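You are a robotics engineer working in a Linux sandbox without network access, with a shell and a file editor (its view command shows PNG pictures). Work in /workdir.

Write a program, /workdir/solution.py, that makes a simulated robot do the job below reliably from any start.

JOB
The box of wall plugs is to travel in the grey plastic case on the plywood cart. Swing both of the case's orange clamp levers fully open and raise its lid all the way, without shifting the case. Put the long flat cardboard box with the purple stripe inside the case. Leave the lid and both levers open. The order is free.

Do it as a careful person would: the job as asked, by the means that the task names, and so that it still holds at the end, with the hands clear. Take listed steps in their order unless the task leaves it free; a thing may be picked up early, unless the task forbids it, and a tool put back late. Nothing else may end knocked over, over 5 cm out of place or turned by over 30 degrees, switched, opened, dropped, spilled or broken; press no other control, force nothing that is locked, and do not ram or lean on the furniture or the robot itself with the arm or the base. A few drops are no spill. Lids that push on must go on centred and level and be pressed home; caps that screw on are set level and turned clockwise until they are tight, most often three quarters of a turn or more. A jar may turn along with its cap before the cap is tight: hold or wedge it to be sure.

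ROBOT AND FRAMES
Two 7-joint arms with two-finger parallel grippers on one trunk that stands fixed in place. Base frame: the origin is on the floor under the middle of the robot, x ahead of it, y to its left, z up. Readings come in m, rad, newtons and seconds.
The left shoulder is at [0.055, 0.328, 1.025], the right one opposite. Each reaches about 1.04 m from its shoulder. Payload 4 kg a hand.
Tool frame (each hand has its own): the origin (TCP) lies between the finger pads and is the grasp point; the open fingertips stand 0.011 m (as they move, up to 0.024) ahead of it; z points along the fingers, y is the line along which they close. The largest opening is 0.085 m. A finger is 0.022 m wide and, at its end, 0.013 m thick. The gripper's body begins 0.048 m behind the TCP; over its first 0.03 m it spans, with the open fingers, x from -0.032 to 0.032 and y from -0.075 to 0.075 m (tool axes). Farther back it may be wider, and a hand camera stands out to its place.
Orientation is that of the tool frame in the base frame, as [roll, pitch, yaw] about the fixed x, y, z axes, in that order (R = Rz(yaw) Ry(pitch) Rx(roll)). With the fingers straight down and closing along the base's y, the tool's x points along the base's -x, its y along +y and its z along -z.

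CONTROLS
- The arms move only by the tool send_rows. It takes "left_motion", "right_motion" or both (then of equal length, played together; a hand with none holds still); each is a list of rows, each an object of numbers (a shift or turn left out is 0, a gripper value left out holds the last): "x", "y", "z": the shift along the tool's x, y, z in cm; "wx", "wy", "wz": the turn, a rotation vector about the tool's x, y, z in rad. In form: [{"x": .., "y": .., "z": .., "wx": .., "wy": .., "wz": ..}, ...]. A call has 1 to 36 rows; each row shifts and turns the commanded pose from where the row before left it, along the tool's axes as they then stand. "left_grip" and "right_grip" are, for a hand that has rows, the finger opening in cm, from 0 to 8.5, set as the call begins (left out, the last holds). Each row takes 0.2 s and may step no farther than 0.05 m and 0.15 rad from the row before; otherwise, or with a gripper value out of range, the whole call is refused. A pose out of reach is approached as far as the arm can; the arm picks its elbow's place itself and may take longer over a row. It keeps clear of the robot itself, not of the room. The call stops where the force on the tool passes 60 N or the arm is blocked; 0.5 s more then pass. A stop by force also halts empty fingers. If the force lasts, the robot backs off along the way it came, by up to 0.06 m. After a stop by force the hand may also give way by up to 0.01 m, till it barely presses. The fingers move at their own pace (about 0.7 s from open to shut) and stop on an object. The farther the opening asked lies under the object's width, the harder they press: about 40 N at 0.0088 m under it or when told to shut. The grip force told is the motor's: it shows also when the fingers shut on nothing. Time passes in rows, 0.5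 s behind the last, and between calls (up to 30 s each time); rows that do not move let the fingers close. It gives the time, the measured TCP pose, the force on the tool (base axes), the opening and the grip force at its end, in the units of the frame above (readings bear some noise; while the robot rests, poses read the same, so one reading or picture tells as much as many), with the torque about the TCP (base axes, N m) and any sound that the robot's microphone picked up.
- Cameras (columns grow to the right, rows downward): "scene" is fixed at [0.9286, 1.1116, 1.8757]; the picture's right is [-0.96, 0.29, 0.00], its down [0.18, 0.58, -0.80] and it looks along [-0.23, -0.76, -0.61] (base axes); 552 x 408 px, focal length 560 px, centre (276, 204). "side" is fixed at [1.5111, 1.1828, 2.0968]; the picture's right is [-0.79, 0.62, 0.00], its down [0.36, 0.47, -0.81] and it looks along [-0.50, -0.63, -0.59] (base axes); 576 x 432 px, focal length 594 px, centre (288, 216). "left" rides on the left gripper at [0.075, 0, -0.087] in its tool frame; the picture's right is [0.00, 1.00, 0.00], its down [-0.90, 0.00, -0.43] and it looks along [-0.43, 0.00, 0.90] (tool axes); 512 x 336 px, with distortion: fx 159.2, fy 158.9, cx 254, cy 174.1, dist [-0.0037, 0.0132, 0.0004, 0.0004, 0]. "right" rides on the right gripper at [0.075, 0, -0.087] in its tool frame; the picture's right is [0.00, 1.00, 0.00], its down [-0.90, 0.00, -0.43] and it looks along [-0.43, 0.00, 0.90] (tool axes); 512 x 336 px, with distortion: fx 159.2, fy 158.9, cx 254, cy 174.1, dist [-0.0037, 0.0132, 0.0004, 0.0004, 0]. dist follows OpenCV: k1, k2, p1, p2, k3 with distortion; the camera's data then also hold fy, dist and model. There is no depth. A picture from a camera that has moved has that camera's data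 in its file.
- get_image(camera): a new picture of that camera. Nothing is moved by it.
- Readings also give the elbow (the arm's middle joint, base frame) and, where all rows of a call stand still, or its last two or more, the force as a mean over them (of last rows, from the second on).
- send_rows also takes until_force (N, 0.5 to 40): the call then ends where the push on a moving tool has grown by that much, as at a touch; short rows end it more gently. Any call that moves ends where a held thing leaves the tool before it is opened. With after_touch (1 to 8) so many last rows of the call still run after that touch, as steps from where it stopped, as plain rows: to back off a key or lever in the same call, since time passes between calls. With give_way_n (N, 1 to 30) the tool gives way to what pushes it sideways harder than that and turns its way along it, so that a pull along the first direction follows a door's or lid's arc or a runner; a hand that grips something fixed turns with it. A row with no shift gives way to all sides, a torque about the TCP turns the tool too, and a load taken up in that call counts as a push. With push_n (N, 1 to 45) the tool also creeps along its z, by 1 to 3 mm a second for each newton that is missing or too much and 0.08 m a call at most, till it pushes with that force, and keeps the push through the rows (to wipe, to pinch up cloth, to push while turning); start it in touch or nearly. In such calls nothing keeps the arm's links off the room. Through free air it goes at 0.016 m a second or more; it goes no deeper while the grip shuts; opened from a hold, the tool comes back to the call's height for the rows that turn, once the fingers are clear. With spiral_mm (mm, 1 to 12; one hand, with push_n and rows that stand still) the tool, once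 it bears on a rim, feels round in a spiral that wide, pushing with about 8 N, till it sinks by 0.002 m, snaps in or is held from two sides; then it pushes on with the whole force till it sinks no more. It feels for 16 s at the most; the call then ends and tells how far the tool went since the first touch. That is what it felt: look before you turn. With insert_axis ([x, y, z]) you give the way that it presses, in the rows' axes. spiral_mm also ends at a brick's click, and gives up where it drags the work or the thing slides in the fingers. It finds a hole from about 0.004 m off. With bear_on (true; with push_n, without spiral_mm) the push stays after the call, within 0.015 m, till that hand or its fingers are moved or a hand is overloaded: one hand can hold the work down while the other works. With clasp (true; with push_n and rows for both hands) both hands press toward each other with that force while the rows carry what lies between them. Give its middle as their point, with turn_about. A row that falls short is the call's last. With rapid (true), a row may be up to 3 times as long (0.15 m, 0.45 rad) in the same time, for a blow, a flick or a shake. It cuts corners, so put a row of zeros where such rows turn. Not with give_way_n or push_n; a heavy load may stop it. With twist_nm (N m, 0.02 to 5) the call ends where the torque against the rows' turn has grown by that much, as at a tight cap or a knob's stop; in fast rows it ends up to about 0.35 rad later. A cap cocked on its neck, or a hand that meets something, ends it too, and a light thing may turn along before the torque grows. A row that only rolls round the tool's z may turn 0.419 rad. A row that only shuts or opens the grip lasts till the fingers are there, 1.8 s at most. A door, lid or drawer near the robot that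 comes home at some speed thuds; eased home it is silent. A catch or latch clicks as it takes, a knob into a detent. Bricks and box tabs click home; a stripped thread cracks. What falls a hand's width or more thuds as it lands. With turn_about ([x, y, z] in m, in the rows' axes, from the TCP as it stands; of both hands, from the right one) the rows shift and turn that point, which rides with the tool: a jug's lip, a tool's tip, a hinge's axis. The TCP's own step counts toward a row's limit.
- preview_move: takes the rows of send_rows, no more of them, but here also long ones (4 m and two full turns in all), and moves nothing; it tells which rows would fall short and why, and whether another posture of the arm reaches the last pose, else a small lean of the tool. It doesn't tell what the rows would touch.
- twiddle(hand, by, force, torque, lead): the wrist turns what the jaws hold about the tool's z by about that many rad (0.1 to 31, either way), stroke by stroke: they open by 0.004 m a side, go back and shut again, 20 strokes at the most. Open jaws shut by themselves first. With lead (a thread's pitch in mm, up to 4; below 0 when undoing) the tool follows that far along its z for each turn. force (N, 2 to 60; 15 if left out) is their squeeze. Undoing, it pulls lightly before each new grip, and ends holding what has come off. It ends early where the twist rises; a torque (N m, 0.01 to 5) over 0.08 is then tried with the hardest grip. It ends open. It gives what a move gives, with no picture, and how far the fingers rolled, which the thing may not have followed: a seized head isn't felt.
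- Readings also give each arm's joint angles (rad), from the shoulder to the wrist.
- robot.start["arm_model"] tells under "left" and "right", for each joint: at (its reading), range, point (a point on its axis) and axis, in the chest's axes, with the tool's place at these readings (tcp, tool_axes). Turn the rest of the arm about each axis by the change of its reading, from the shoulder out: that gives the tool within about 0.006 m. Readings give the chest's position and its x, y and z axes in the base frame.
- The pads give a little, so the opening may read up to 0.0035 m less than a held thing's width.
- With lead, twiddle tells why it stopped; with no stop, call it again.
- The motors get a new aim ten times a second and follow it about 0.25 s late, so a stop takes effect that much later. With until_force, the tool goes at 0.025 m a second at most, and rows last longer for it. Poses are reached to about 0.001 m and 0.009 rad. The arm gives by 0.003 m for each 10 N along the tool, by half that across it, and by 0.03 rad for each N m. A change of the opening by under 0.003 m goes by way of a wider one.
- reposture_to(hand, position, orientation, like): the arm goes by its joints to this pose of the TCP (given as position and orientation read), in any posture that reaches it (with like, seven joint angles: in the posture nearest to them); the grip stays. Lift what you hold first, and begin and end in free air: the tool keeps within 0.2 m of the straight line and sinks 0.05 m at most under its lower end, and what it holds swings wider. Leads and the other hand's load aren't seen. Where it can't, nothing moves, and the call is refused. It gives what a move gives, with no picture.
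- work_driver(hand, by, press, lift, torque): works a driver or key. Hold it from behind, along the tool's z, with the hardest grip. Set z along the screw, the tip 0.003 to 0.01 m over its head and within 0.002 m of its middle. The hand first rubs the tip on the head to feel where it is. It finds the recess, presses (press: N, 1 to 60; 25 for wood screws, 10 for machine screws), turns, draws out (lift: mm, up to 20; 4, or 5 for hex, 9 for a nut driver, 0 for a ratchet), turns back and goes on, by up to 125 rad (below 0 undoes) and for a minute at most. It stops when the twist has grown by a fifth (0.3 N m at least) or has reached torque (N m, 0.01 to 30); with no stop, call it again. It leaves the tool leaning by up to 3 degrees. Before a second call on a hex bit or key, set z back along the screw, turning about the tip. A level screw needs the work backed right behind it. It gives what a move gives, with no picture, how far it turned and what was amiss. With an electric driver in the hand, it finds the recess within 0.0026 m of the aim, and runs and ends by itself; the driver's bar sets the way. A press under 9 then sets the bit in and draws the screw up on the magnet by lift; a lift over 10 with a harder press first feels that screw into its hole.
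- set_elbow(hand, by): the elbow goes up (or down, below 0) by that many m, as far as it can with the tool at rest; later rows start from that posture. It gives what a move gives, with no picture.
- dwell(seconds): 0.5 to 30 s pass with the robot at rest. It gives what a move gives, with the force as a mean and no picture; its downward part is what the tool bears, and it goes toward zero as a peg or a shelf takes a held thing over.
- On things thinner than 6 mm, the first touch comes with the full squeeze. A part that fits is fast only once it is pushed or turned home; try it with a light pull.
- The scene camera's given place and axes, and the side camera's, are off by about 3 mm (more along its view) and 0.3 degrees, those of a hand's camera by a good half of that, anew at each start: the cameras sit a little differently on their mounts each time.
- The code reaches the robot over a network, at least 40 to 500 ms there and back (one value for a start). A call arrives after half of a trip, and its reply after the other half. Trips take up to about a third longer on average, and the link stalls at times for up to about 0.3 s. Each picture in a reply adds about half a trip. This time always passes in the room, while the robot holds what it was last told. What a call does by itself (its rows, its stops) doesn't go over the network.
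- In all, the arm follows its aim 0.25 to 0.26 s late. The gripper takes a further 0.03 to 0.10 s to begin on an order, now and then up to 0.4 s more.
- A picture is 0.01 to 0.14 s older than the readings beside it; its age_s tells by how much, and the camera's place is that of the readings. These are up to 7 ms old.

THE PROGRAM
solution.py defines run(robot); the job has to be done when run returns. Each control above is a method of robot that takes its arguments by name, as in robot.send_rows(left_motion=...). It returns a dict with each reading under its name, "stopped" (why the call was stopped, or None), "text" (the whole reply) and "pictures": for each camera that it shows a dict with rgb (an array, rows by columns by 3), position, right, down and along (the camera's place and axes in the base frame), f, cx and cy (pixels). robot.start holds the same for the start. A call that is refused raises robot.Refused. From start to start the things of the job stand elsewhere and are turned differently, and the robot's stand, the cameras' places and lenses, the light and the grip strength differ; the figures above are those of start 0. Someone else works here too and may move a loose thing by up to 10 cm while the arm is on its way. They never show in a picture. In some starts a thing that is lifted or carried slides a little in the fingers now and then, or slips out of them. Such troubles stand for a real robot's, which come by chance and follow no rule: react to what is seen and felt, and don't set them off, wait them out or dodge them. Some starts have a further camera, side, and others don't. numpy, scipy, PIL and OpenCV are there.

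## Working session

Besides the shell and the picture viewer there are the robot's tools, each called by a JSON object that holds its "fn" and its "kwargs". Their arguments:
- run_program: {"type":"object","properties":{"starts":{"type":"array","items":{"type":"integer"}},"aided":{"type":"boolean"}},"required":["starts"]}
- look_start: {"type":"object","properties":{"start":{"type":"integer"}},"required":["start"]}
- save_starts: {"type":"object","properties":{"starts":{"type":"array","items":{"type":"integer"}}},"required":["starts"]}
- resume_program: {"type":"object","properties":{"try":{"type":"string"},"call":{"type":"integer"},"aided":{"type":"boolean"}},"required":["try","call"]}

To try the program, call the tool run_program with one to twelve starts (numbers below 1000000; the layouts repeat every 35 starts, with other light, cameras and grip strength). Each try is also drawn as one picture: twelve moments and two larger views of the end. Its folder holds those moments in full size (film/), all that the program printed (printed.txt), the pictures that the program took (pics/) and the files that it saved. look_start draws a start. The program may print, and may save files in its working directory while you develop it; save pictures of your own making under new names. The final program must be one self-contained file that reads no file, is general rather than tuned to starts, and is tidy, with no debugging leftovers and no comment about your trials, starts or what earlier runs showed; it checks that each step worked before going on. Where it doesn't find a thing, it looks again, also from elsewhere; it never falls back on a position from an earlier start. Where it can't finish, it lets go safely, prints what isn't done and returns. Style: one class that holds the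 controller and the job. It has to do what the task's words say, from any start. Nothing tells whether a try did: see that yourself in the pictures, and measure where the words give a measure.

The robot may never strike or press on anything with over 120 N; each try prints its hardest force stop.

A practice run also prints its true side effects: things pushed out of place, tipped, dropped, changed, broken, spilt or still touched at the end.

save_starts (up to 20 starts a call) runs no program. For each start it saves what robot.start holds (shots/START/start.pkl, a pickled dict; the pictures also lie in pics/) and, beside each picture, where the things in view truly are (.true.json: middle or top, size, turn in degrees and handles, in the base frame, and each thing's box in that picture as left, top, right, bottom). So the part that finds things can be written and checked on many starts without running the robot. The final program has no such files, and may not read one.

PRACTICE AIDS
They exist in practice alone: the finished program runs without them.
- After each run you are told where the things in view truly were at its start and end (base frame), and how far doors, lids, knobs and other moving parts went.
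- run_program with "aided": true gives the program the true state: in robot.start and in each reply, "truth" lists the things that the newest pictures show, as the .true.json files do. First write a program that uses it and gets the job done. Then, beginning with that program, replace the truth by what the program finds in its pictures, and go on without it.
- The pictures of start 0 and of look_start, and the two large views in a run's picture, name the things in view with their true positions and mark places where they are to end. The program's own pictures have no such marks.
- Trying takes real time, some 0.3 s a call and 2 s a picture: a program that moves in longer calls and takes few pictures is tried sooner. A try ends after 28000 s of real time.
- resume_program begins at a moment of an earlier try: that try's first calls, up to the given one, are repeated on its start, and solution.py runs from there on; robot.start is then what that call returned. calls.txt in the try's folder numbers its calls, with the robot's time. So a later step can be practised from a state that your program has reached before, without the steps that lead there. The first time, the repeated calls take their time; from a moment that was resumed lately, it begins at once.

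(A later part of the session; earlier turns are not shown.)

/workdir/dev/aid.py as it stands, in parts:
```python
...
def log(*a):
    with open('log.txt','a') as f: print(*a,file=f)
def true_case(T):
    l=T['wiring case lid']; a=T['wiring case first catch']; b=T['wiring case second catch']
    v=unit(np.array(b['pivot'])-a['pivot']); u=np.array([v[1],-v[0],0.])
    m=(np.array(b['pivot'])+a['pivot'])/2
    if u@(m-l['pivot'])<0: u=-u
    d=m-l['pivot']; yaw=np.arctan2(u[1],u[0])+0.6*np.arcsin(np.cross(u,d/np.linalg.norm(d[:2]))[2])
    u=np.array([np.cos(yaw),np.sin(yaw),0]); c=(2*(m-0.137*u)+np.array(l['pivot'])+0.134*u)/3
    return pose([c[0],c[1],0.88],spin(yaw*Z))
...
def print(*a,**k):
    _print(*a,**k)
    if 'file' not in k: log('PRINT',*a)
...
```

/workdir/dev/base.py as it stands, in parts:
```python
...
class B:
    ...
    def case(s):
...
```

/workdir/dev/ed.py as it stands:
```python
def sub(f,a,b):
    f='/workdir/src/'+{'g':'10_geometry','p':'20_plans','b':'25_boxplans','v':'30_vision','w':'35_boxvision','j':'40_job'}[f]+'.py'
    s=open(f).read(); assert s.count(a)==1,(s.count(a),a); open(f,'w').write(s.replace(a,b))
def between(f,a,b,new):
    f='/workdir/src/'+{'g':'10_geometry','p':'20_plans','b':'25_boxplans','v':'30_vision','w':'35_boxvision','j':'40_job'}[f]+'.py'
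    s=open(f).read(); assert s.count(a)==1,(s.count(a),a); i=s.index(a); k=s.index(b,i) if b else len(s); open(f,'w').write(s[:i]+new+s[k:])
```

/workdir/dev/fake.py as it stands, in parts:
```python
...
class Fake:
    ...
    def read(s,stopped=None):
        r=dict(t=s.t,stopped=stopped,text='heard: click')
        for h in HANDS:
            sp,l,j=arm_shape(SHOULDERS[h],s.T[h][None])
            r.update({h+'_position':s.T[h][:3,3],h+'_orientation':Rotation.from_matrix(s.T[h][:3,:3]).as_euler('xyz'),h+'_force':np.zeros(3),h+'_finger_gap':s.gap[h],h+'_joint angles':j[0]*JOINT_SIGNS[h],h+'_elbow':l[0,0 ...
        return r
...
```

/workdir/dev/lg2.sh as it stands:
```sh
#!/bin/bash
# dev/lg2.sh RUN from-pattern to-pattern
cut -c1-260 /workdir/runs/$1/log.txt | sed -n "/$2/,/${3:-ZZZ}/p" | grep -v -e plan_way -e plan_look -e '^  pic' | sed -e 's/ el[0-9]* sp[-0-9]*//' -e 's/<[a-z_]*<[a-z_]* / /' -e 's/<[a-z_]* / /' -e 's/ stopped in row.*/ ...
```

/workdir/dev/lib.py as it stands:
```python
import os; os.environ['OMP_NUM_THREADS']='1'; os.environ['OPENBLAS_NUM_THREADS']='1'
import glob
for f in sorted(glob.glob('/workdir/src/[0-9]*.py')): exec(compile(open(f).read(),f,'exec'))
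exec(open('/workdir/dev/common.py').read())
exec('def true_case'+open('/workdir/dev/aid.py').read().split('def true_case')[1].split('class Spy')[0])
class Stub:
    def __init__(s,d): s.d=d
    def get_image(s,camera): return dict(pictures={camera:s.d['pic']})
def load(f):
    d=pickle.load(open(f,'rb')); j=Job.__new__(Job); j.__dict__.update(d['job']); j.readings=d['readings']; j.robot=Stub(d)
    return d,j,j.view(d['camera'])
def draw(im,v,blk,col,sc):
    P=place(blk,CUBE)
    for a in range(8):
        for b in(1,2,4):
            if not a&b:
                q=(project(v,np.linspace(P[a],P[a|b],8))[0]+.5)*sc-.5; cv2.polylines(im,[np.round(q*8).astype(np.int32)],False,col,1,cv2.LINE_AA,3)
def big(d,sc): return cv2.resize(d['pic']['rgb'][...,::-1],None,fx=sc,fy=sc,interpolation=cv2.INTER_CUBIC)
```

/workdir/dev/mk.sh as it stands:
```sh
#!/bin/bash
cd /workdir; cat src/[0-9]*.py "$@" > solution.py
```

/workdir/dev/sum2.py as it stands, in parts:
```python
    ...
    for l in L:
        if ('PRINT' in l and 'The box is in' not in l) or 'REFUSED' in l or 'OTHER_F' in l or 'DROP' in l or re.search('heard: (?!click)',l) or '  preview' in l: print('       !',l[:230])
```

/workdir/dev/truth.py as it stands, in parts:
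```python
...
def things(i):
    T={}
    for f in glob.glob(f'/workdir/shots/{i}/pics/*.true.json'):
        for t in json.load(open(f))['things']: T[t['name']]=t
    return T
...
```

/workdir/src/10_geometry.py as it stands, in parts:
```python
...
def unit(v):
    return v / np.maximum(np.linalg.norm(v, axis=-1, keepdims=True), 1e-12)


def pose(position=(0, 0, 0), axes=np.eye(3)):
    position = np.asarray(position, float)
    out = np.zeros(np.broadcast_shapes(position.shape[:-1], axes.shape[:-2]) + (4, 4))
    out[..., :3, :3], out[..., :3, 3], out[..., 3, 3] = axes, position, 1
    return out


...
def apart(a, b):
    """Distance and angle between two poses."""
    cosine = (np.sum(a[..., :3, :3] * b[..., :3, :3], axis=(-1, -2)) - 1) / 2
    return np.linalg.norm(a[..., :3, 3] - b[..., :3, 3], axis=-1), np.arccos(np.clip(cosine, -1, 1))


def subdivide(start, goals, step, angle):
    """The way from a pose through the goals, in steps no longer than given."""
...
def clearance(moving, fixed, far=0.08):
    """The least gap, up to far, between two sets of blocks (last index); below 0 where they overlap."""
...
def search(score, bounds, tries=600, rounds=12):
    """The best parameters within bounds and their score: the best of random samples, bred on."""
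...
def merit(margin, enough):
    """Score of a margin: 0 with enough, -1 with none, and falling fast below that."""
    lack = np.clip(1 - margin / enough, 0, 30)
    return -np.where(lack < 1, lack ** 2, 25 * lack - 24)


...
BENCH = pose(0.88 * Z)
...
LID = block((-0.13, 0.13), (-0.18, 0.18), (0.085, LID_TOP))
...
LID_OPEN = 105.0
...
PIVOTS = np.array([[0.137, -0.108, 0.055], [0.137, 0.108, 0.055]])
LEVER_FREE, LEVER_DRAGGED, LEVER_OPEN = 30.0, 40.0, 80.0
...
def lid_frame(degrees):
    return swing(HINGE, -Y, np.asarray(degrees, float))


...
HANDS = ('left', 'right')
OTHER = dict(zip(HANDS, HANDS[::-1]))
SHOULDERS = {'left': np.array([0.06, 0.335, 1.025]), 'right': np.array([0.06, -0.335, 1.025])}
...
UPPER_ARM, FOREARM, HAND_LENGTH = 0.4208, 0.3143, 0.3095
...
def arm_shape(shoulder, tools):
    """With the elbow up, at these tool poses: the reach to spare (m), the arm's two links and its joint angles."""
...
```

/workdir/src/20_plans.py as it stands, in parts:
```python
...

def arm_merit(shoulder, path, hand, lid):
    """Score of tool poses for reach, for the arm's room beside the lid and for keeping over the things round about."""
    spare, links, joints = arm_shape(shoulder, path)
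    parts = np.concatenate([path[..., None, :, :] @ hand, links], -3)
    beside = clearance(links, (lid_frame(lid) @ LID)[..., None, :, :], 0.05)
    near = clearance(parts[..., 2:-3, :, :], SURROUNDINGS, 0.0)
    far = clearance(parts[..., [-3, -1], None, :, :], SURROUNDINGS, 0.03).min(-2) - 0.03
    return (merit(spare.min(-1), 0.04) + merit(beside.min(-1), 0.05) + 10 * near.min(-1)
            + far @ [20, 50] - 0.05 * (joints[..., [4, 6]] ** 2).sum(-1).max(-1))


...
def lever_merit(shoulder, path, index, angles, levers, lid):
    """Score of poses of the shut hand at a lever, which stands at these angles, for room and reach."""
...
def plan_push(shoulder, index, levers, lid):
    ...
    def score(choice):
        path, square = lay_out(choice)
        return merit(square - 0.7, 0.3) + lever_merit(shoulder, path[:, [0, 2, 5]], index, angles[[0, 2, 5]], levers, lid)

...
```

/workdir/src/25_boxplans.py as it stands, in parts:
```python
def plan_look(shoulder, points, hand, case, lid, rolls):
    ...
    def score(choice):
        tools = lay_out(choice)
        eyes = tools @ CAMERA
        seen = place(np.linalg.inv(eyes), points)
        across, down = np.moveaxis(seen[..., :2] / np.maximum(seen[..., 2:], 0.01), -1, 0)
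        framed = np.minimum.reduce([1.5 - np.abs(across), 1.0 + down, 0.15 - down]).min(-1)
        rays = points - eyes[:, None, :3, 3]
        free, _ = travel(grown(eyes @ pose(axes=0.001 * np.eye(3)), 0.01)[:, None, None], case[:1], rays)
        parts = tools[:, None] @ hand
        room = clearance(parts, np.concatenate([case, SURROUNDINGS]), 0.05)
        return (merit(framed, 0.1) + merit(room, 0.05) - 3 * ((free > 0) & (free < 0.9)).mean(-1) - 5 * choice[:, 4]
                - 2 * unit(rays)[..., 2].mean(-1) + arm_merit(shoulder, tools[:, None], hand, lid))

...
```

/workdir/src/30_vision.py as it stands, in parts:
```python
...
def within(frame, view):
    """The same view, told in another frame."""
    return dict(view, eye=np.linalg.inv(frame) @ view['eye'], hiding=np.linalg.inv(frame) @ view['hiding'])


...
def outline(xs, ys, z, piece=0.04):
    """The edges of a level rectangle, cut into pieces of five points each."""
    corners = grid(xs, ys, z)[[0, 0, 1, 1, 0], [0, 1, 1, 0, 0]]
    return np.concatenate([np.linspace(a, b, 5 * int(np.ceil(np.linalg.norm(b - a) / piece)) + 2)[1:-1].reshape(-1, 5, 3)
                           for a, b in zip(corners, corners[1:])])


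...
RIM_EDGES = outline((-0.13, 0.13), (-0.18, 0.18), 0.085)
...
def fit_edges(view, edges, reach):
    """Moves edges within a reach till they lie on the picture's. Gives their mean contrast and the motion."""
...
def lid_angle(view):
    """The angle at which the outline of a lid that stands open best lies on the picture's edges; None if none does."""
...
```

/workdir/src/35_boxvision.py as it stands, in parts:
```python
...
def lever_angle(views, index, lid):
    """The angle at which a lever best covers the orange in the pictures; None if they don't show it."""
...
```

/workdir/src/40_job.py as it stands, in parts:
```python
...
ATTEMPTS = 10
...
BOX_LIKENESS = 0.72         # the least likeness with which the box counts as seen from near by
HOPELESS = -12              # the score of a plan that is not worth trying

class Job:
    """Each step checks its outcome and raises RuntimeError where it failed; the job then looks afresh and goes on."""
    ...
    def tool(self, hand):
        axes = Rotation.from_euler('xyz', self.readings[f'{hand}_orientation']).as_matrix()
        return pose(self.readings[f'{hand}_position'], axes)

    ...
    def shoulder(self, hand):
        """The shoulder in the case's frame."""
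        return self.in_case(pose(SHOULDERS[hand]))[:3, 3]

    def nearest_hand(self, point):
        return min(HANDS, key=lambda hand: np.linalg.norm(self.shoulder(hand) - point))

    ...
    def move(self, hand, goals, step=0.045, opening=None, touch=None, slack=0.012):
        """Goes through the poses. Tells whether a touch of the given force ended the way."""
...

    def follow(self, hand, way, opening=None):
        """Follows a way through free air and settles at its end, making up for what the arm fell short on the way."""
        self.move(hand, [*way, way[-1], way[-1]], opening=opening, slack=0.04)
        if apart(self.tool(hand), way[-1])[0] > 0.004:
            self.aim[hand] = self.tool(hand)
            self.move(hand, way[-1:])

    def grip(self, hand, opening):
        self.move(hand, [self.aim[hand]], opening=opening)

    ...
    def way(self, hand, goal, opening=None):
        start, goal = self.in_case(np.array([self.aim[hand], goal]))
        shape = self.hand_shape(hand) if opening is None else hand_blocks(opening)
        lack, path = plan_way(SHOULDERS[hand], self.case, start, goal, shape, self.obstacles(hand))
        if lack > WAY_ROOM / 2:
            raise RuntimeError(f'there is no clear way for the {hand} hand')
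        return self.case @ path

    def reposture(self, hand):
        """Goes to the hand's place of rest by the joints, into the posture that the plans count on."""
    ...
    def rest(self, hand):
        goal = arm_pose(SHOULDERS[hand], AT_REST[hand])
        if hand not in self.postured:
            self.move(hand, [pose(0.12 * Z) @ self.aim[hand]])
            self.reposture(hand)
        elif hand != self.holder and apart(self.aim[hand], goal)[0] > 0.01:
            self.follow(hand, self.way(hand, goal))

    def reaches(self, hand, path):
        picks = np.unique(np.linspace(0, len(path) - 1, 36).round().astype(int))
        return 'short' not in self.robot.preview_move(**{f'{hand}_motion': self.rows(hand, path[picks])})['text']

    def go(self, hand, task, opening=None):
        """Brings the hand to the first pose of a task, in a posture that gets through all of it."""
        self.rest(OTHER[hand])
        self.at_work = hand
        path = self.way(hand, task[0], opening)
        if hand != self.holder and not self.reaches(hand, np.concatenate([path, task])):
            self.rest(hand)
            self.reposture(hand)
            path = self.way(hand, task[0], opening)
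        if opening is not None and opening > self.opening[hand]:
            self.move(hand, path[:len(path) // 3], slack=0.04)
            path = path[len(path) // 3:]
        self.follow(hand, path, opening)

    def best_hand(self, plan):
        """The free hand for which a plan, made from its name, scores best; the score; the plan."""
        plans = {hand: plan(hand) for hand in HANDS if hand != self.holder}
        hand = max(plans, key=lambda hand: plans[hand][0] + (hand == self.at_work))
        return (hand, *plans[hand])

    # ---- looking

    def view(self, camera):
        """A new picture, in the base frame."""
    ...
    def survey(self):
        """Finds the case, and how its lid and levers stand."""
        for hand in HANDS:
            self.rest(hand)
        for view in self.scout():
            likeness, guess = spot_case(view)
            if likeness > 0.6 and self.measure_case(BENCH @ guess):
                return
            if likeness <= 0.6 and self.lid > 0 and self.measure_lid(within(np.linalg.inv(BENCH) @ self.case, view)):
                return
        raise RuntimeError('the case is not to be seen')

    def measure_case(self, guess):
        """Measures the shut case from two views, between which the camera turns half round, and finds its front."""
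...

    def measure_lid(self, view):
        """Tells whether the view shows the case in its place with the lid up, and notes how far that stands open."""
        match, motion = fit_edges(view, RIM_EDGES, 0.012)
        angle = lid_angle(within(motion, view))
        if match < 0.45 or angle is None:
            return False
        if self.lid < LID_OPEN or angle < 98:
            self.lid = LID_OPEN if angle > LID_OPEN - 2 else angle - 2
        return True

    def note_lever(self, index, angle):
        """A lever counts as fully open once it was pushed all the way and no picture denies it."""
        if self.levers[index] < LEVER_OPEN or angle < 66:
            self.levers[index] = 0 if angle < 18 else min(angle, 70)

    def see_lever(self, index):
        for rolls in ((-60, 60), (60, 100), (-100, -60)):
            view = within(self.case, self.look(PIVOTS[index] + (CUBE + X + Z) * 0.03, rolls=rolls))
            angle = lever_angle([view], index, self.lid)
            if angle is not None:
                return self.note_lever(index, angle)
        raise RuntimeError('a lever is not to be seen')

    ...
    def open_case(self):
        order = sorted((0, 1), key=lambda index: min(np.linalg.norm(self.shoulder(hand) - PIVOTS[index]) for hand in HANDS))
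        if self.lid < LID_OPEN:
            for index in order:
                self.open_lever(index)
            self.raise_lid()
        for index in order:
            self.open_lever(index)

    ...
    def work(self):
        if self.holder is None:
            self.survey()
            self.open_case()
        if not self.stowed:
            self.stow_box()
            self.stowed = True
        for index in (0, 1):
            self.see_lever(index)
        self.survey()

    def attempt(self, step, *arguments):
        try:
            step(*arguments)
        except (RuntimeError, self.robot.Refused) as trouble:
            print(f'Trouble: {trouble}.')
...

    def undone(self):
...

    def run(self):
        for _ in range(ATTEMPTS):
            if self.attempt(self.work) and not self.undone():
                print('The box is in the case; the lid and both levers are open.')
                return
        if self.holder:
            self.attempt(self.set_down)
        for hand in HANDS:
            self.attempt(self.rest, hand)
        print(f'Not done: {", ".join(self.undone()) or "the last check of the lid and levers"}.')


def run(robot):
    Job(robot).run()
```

```bash
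cd /workdir; grep -H -E "leant|lean|touch" runs/0[23]*/log.txt | grep -v "stopped in row" | cut -c1-260 | head; echo; grep -h -o -E "(\] [-0-9.]+ [0-9]+|\]) [a-z][a-z ,:]{12,60}" runs/0[23]*/log.txt | sed -e 's/^\] [-0-9.]* [0-9]* //' -e 's/^\] //' | sort | uniq -c | sort -rn | head -12; dev/lg2.sh 034_start87 "fit_box 0.9.*" | tail -12 | cut -c1-200; grep -B1 -A2 "lever_angle 6[46]" runs/034_*/log.txt | cut -c1-220
```

```text
runs/034_start87/log.txt:378.9 r go<go<look 22 [100  41 160] F [ 0.1 -0.4 -0.3] g61/0N el119 sp41 arms300 dev1 [80.0, 80.0, 105.0] C[1.9 3.8 -1.4] [0.715, -0.075, 0.906] 58.0 0 the right forearm leant on something, up to 17 N

    279 stopped in row 
      6 rad about the base axes
      1 the right forearm leant on something, up to 
      1 stops so far: 
      1 heard: thud stopped in row 
364.5 r go 22 [   2 -192  283] F [-0.   0.6  0.5] g61/0N arms300 dev1  C[2.2 -0.0 0.1] [0.711, -0.079, 0.906] 59.0 0
    > fit_edges 0.60 [-4.6 5.6 1.4|0.0 0.0 0.2] 0.2s
    > fit_box 0.96 [3.9 2.7 -5.1|-0.0 0.0 0.2] 0.6s
371.9 r go 20 [ 100 -128  201] F [0.  0.6 0. ] g61/0N arms300 dev1  C[2.2 -0.0 0.1] [0.711, -0.079, 0.906] 59.0 0
    > lever_angle 80.0 0.2s
378.9 r go 22 [100  41 160] F [ 0.1 -0.4 -0.3] g61/0N arms300 dev1  C[1.9 3.8 -1.4] [0.715, -0.075, 0.906] 58.0 0 the right forearm leant on something, up to 17 N
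    > lever_angle 72.0 0.1s
387.0 r rest 30 [ 124 -605  451] F [ 0.1  0.1 -0.6] g61/0N arms300 dev2  C[1.9 3.8 -1.4] [0.715, -0.075, 0.906] 58.0 0
    > spot_case 0.45 2.5s
    > fit_edges 0.70 [-3.9 12.0 -7.9|0.0 0.0 -1.3] 0.3s
    > lid_angle 107 0.3s
PRINT The box is in the case; the lid and both levers are open.
runs/034_start77/log.txt-  pic 32 left look<see_lever<work
runs/034_start77/log.txt:    > lever_angle 64.0 0.1s
runs/034_start77/log.txt-    > plan_look 0.2 0.2s
runs/034_start77/log.txt-    > plan_look 0.6 0.2s
--
runs/034_start81/log.txt-  pic 34 left look<see_lever<work
runs/034_start81/log.txt:    > lever_angle 66.0 0.1s
runs/034_start81/log.txt-    > plan_way lack -15 0.8s
runs/034_start81/log.txt-356.8 l rest<survey<work 28 [ 780 -196  455] F [-0.7  0.3 -1.1] g60/0N el35 sp159 arms300 dev5 [79.9, 80.0, 105.0] C[0.6 0.3 -0.0] [0.934, 0.019, 0.906] 162.0 0
```

```bash
cd /workdir; cat > dev/t9.py <<'EOF'
exec(open('/workdir/dev/lib.py').read())
import sys
from multiprocessing import Pool
def links_of(sh,el,T):
    wr=T[:3,3]-HAND_LENGTH*T[:3,2]; side=unit(np.cross(el-sh,wr-el)); out=[]
    for a,b in((sh,el),(el,wr)):
        w=unit(b-a); out.append(pose((a+b)/2,np.stack([np.cross(side,w),side,w],-1)*[0.045,0.055,np.linalg.norm(b-a)/2+0.03]))
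    return np.array(out)
def one(a):
    f,who=a
    d=pickle.load(open(f,'rb')); j=Job.__new__(Job); j.__dict__.update(d['job']); j.readings=d['readings']
    if j.lid<100: return None
    h=d['camera']; T=j.tool(h); lid=(j.case@lid_frame(105)@LID)[None]
    m=arm_shape(SHOULDERS[h],T[None])[1][0]; el=np.array(j.readings[h+'_elbow'])
    return who,f.split('/')[-2],h,1000*clearance(m,lid,0.2),1000*clearance(links_of(SHOULDERS[h],el,T),lid,0.2),1000*np.linalg.norm(el-(m[0,:3,3]*2-SHOULDERS[h])),np.degrees(np.arctan2(j.case[1,0],j.case[0,0]))
if __name__=='__main__':
    J=[]
    for run in sorted(sum([glob.glob('/workdir/runs/%s_*'%b) for b in sys.argv[1:]],[])):
        for l in open(run+'/log.txt'):
            p=l.split()
            if l.startswith('  pic') and p[2] in HANDS: J.append((run+'/p%02d_%s.pkl'%(int(p[1]),p[2]),'<'.join(p[3].split('<')[:2])))
    R=[r for r in map(one,J) if r]
    for k in sorted(set(r[0] for r in R)):
        A=sorted([r for r in R if r[0]==k],key=lambda r:r[4])
        print(k,len(A),'el p50/90/max',np.round(np.percentile([r[5] for r in A],[50,90,100])))
        for r in A[:5]:
            if r[4]<60: print('     %s %s model %.0f real %.0f el %.0f front %.0f'%r[1:])
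EOF
python3 dev/t9.py 022 023 028 032 033 034
```

```text
box_has_slid<hand_over 5 el p50/90/max [31. 32. 32.]
box_has_slid<stow_box 26 el p50/90/max [ 8. 56. 90.]
     022_start44 left model 43 real 48 el 35 front 43
check_case<push_lever 2 el p50/90/max [54. 62. 64.]
close_on_box<take 83 el p50/90/max [ 18.  61. 114.]
look<find_box 250 el p50/90/max [ 26.  77. 171.]
     028_start72 right model 70 real 16 el 83 front -42
     028_start72 right model 87 real 34 el 77 front -42
     028_start72 right model 51 real 41 el 35 front -42
     028_start72 right model 54 real 44 el 37 front -42
     028_start72 right model 89 real 49 el 73 front -42
look<look_inside 106 el p50/90/max [ 20.  58. 123.]
look<scout 215 el p50/90/max [ 37.  93. 153.]
     028_start72 right model 58 real 45 el 80 front -42
     028_start72 right model 67 real 53 el 36 front -42
     028_start72 right model 56 real 53 el 18 front -42
     028_start72 right model 60 real 53 el 21 front -42
     028_start72 right model 84 real 58 el 94 front -42
look<see_lever 21 el p50/90/max [ 88. 108. 128.]
     034_start87 right model 49 real -4 el 119 front -47
     034_start87 right model 77 real 54 el 128 front -47
pick_up<pick_up 16 el p50/90/max [36. 60. 70.]
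pick_up<stow_box 100 el p50/90/max [ 25. 101. 167.]
     028_start72 left model 51 real 59 el 135 front -41
track_box<hand_over 8 el p50/90/max [65. 89. 93.]
track_box<pick_up 50 el p50/90/max [17. 58. 71.]
track_box<set_down 36 el p50/90/max [ 22.  76. 118.]
     028_start79 left model 33 real 34 el 27 front 43
     033_start100 left model 53 real 52 el 19 front 46
     033_start75 left model 62 real 58 el 33 front 43
```

```bash
cd /workdir; cat > dev/t10.py <<'EOF'
exec(open('/workdir/dev/lib.py').read())
import sys
from multiprocessing import Pool
def one(f):
    d,j,v=load(f)
    if j.lid<100: return None
    v=within(j.case,v); m,M=fit_edges(v,RIM_EDGES,0.012); v=within(M,v)
    T=d['truth']
    return '%s %s front %4.0f rim %.2f lid %s levers %s true %s'%(f.split('/')[-2][-7:],d['camera'][:5],np.degrees(np.arctan2(j.case[1,0],j.case[0,0])),m,lid_angle(v),[lever_angle([v],i,105) for i in(0,1)],[round(T[k]['now']) for k in('wiring case first catch','wiring case second catch')])
if __name__=='__main__':
    J=[]
    for run in sorted(sum([glob.glob('/workdir/runs/%s_*'%b) for b in sys.argv[1:]],[])):
        seen={}
        for l in open(run+'/log.txt'):
            p=l.split()
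            if l.startswith('  pic') and p[2] not in HANDS and 'scout' in l: seen[p[2]]=run+'/p%02d_%s.pkl'%(int(p[1]),p[2])
        J+=seen.values()
    with Pool(2) as p: R=[r for r in p.map(one,J,4) if r]
    print('\n'.join(sorted(R,key=lambda r:float(r.split()[3]))).replace('np.float64',''))
EOF
python3 dev/t10.py 022 023 032 033 034 | awk '{$1="";print}' | cut -c1-80
```

```text
 scene front -144 rim 0.75 lid 103 levers [(74.0), (74.0)] true [80, 80]
 scene front -143 rim 0.62 lid 104 levers [(80.0), (80.0)] true [80, 80]
 scene front -139 rim 0.57 lid 106 levers [(46.0), (54.0)] true [80, 80]
 scene front -139 rim 0.64 lid 103 levers [(80.0), (80.0)] true [80, 80]
 scene front -138 rim 0.64 lid 106 levers [(80.0), (80.0)] true [80, 80]
 side front -138 rim 0.62 lid 105 levers [(80.0), (80.0)] true [80, 80]
 scene front -138 rim 0.60 lid 108 levers [(74.0), (78.0)] true [80, 80]
 scene front -136 rim 0.66 lid 101 levers [(78.0), (76.0)] true [80, 80]
 side front -136 rim 0.66 lid 104 levers [(78.0), (70.0)] true [80, 80]
 scene front -136 rim 0.49 lid 106 levers [(72.0), (80.0)] true [80, 80]
 scene front -135 rim 0.65 lid 103 levers [(60.0), (72.0)] true [80, 80]
 scene front -135 rim 0.68 lid 106 levers [(80.0), (80.0)] true [80, 80]
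 side front -135 rim 0.57 lid 105 levers [(80.0), (80.0)] true [80, 80]
 scene front -135 rim 0.52 lid 106 levers [(72.0), (80.0)] true [80, 80]
 scene front -135 rim 0.50 lid 105 levers [(76.0), (78.0)] true [80, 80]
 scene front -135 rim 0.63 lid 103 levers [(80.0), (72.0)] true [80, 80]
 scene front -135 rim 0.53 lid 106 levers [(68.0), (64.0)] true [80, 80]
 scene front -134 rim 0.67 lid 106 levers [(80.0), (76.0)] true [80, 80]
 scene front -133 rim 0.64 lid 103 levers [(80.0), (78.0)] true [80, 80]
 scene front -133 rim 0.69 lid 103 levers [(78.0), (76.0)] true [80, 80]
 scene front -125 rim 0.70 lid None levers [(78.0), (78.0)] true [80, 80]
 side front -125 rim 0.64 lid 102 levers [(80.0), (80.0)] true [80, 80]
 scene front -125 rim 0.61 lid 107 levers [(78.0), (80.0)] true [80, 80]
 scene front -51 rim 0.67 lid 107 levers [(80.0), (80.0)] true [80, 80]
 scene front -51 rim 0.63 lid 107 levers [(78.0), (78.0)] true [80, 80]
 scene front -50 rim 0.62 lid 101 levers [(66.0), (76.0)] true [80, 80]
 scene front -47 rim 0.56 lid 105 levers [(80.0), (80.0)] true [80, 80]
 scene front -47 rim 0.70 lid 107 levers [(80.0), (76.0)] true [80, 80]
 scene front -45 rim 0.71 lid 105 levers [(78.0), (80.0)] true [80, 80]
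 scene front -45 rim 0.62 lid 105 levers [(74.0), (76.0)] true [80, 80]
 scene front -44 rim 0.68 lid 105 levers [(78.0), (80.0)] true [80, 80]
 scene front -41 rim 0.68 lid 102 levers [(68.0), (74.0)] true [80, 80]
 scene front -41 rim 0.68 lid 104 levers [(78.0), (80.0)] true [80, 80]
 scene front -41 rim 0.69 lid None levers [(78.0), (78.0)] true [80, 80]
 scene front -41 rim 0.71 lid 104 levers [(72.0), (80.0)] true [80, 80]
 scene front 41 rim 0.64 lid 108 levers [(76.0), (76.0)] true [80, 80]
 scene front 41 rim 0.63 lid 104 levers [(78.0), (80.0)] true [80, 80]
 side front 41 rim 0.65 lid 104 levers [(74.0), (68.0)] true [80, 80]
 scene front 43 rim 0.60 lid 108 levers [(76.0), (80.0)] true [80, 80]
 scene front 43 rim 0.64 lid 108 levers [(80.0), (80.0)] true [80, 80]
 scene front 43 rim 0.63 lid 108 levers [(76.0), (80.0)] true [80, 80]
 side front 43 rim 0.66 lid 107 levers [(78.0), (76.0)] true [80, 80]
 scene front 46 rim 0.59 lid 108 levers [(76.0), (80.0)] true [80, 79]
 side front 46 rim 0.00 lid 104 levers [(76.0), None] true [80, 79]
 scene front 49 rim 0.71 lid 105 levers [(76.0), (80.0)] true [80, 80]
 scene front 49 rim 0.58 lid 108 levers [(80.0), (76.0)] true [80, 80]
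 scene front 134 rim 0.56 lid 105 levers [(78.0), (72.0)] true [80, 80]
 scene front 135 rim 0.59 lid 105 levers [(76.0), (80.0)] true [80, 80]
 scene front 135 rim 0.61 lid 99 levers [(78.0), (80.0)] true [80, 80]
 scene front 136 rim 0.65 lid 106 levers [(80.0), (74.0)] true [80, 80]
 scene front 138 rim 0.54 lid 106 levers [(70.0), (70.0)] true [80, 80]
 scene front 138 rim 0.61 lid 105 levers [(80.0), (80.0)] true [80, 80]
 scene front 139 rim 0.61 lid 105 levers [(74.0), (74.0)] true [80, 80]
 scene front 141 rim 0.62 lid 104 levers [(80.0), (80.0)] true [80, 80]
 scene front 142 rim 0.64 lid 103 levers [(80.0), (80.0)] true [80, 80]
```

```bash
cd /workdir; cat > /tmp/e.py <<'EOF'
exec(open('/workdir/dev/ed.py').read())
sub('p','''def arm_merit(shoulder, path, hand, lid):
    """Score of tool poses for reach, for the arm's room beside the lid and for keeping over the things round about."""''',
'''def arm_merit(shoulder, path, hand, lid, sway=0):
    """Score of tool poses for reach, for room beside the lid as the elbow sways, and for keeping over other things."""''')
sub('p','''[..., None, :, :], 0.05)
    near =''','''[..., None, :, :], 0.05 + sway) - sway
    near =''')
sub('p','''arm_merit(shoulder, tools[:, None], hand, lid))''','''arm_merit(shoulder, tools[:, None], hand, lid, sway=0.06))''')
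sub('p','''        return merit(square - 0.7, 0.3) + lever_merit(shoulder, path[:, [0, 2, 5]], index, angles[[0, 2, 5]], levers, lid)''',
'''        some = [0, 2, 5]
        return merit(square - 0.7, 0.3) + lever_merit(shoulder, path[:, some], index, angles[some], levers, lid)''')
sub('v','''    return np.concatenate([np.linspace(a, b, 5 * int(np.ceil(np.linalg.norm(b - a) / piece)) + 2)[1:-1].reshape(-1, 5, 3)
                           for a, b in zip(corners, corners[1:])])''','''    return np.concatenate([np.linspace(a, b, 5 * int(np.ceil(np.linalg.norm(b - a) / piece)) + 2)[1:-1]
                           for a, b in zip(corners, corners[1:])]).reshape(-1, 5, 3)''')
between('j','    def follow(self','    def grip(self','''    def follow(self, hand, way, touch=None):
        """Follows a way through free air and settles at its end, making up for what the arm fell short on the way."""
        if self.move(hand, [*way, way[-1], way[-1]], touch=touch, slack=WAY_SLACK):
            raise RuntimeError(f'the {hand} hand met something on its way')
        if apart(self.tool(hand), way[-1])[0] > 0.004:
            self.aim[hand] = self.tool(hand)
            self.move(hand, way[-1:])

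''')
between('j','    def go(self','    def best_hand','''    def go(self, hand, task, opening=None):
        """Brings the hand to the first pose of a task, in a posture that gets through all of it.

        A hand that is to touch something gets its opening on the way, and goes the last stretch by feel.
        """
        self.rest(OTHER[hand])
        self.at_work = hand
        path = self.way(hand, task[0], opening)
        if hand != self.holder and not self.reaches(hand, np.concatenate([path, task])):
            self.rest(hand)
            self.reposture(hand)
            path = self.way(hand, task[0], opening)
        if opening is None:
            return self.follow(hand, path)
        path = subdivide(self.aim[hand], path, 0.045, 0.14)
        early = len(path) // 3 if opening > self.opening[hand] else 0
        late = max([len(path) // 2, *np.flatnonzero(apart(path, path[-1])[0] > 0.03)])
        if early:
            self.move(hand, path[:early], slack=WAY_SLACK)
        self.move(hand, path[early:late + 1], opening=opening, slack=WAY_SLACK)
        self.follow(hand, path[late + 1:], touch=4)

''')
sub('j','''HOPELESS = -12 ''','''WAY_SLACK = 0.04            # how far the hand may fall short on a way through free air
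HOPELESS = -12 ''')
between('j','    def measure_lid(self','    def note_lever','''    def check_open_case(self, view):
        """Tells whether the view shows the case in its place with the lid up, and notes how lid and levers stand."""
        match, motion = fit_edges(view, RIM_EDGES, 0.012)
        view = within(motion, view)
        angle = lid_angle(view)
        if match < 0.45 or angle is None:
            return False
        if self.lid < LID_OPEN or angle < 92:
            self.lid = LID_OPEN if angle > LID_OPEN - 2 else angle - 2
        for index in (0, 1):
            if self.levers[index] == LEVER_OPEN and (lever_angle([view], index, self.lid) or 0) < 62:
                self.see_lever(index)
        return True

''')
sub('j','''            if likeness > 0.6 and self.measure_case(BENCH @ guess):
                return
            if likeness <= 0.6 and self.lid > 0 and self.measure_lid(within(np.linalg.inv(BENCH) @ self.case, view)):
                return''','''            if likeness > 0.6:
                if self.measure_case(BENCH @ guess):
                    return
            elif self.lid > 0 and self.check_open_case(within(np.linalg.inv(BENCH) @ self.case, view)):
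                return''')
sub('j','''        order = sorted((0, 1), key=lambda index: min(np.linalg.norm(self.shoulder(hand) - PIVOTS[index]) for hand in HANDS))
''','''        order = np.argsort([np.linalg.norm(self.shoulder(self.nearest_hand(pivot)) - pivot) for pivot in PIVOTS])
''')
sub('j','''        for index in (0, 1):
            self.see_lever(index)
        self.survey()
''','''        self.survey()
''')
between('j','    def run(self):','def run(robot):','''    def run(self):
        done = any(self.attempt(self.work) and not self.undone() for _ in range(ATTEMPTS))
        if self.holder:
            self.attempt(self.set_down)
        for hand in HANDS:
            self.attempt(self.rest, hand)
        if done:
            print('The box is in the case; the lid and both levers are open.')
        else:
            print(f'Not done: {", ".join(self.undone()) or "the last check of the lid and the levers"}.')


''')
EOF
python3 /tmp/e.py; awk 'length>120{print FILENAME": "FNR": "length}' src/*.py; sed -i "s/or '  preview' in l/or '  preview' in l or 'leant' in l/" dev/sum2.py; grep -h "spot_case" runs/03[234]*/log.txt | awk '{print $3}' | sort -n | awk '{printf "%s ",$1}'
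```

```text
src/20_plans.py: 84: 122
src/30_vision.py: 59: 121
src/40_job.py: 305: 124
0.25 0.25 0.25 0.26 0.26 0.26 0.26 0.26 0.26 0.26 0.26 0.26 0.27 0.27 0.27 0.27 0.27 0.27 0.27 0.27 0.27 0.27 0.27 0.27 0.28 0.28 0.28 0.29 0.29 0.29 0.29 0.30 0.30 0.30 0.31 0.31 0.31 0.32 0.32 0.34 0.43 0.43 0.45 0.45 0.51 0.57 0.57 0.57 0.57 0.80 0.80 0.81 0.81 0.81 0.81 0.81 0.82 0.82 0.82 0.83 0.83 0.83 0.85 0.85 0.86 0.86 0.86 0.86 0.86 0.86 0.86 0.86 0.87 0.87 0.88 0.88 0.88 0.88 0.88 0.90 0.90 Traceback (most recent call last):
  File "/tmp/e.py", line 9, in <module>
    sub('p','''arm_merit(shoulder, tools[:, None], hand, lid))''','''arm_merit(shoulder, tools[:, None], hand, lid, sway=0.06))''')
    ~~~^^^^^^^^^^^^^^^^^^^^^^^^^^^^^^^^^^^^^^^^^^^^^^^^^^^^^^^^^^^^^^^^^^^^^^^^^^^^^^^^^^^^^^^^^^^^^^^^^^^^^^^^^^^^^^^^^^^^^^^^^^^^
  File "<string>", line 3, in sub
AssertionError: (0, 'arm_merit(shoulder, tools[:, None], hand, lid))')
```

```bash
cd /workdir; python3 - <<'EOF'
s=open('/tmp/e.py').read()
i=s.index("sub('p','''def arm_merit"); k=s.index("sub('p','''arm_merit(shoulder, tools")
s=s[:i]+s[k:].replace("sub('p','''arm_merit(shoulder, tools","sub('b','''arm_merit(shoulder, tools")
open('/tmp/e.py','w').write(s)
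EOF
python3 /tmp/e.py;  awk 'length>120{print FILENAME": "FNR": "length}' src/*.py
python3 - <<'EOF'
import glob,re
first=[];opened=[]
for f in sorted(glob.glob('/workdir/runs/0[123]*/log.txt')):
    lid=0;cam=None
    for l in open(f):
        m=re.search(r'\[[-0-9.]+, [-0-9.]+, ([-0-9.]+)\] C',l)
        if m: lid=float(m.group(1))
        if l.startswith('  pic'): cam=l.split()[2]
        if '> spot_case' in l and int(f.split('/')[-2][:3])>=19: (opened if lid>50 else first).append((float(l.split()[2]),cam,f.split('/')[-2]))
print(len(first),sorted(first)[:8]); print(len(opened),sorted(opened)[-12:])
EOF
```

```text
79 [(0.79, 'scene', '028_start72'), (0.8, 'scene', '019_start3'), (0.8, 'scene', '022_start37'), (0.8, 'scene', '022_start44'), (0.8, 'scene', '022_start45'), (0.8, 'scene', '022_start48'), (0.8, 'scene', '023_start53'), (0.8, 'scene', '034_start87')]
125 [(0.51, 'scene', '028_start88'), (0.51, 'scene', '028_start88'), (0.51, 'scene', '028_start88'), (0.51, 'scene', '028_start88'), (0.51, 'scene', '028_start88'), (0.51, 'scene', '028_start88'), (0.51, 'scene', '028_start88'), (0.51, 'scene', '033_start88'), (0.57, 'scene', '034_start77'), (0.57, 'scene', '034_start77'), (0.57, 'scene', '034_start77'), (0.57, 'scene', '034_start77')]
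```

```bash
cd /workdir; cat > /tmp/e.py <<'EOF'
exec(open('/workdir/dev/ed.py').read())
sub('j','''            if likeness > 0.6:
                if self.measure_case''','''            if likeness > (0.7 if self.lid else 0.6):
                if self.measure_case''')
EOF
python3 /tmp/e.py; dev/mk.sh dev/aid.py; python3 -c "
import runpy; m=runpy.run_path('/workdir/solution.py'); print(len(m))"
```

```text
160
```

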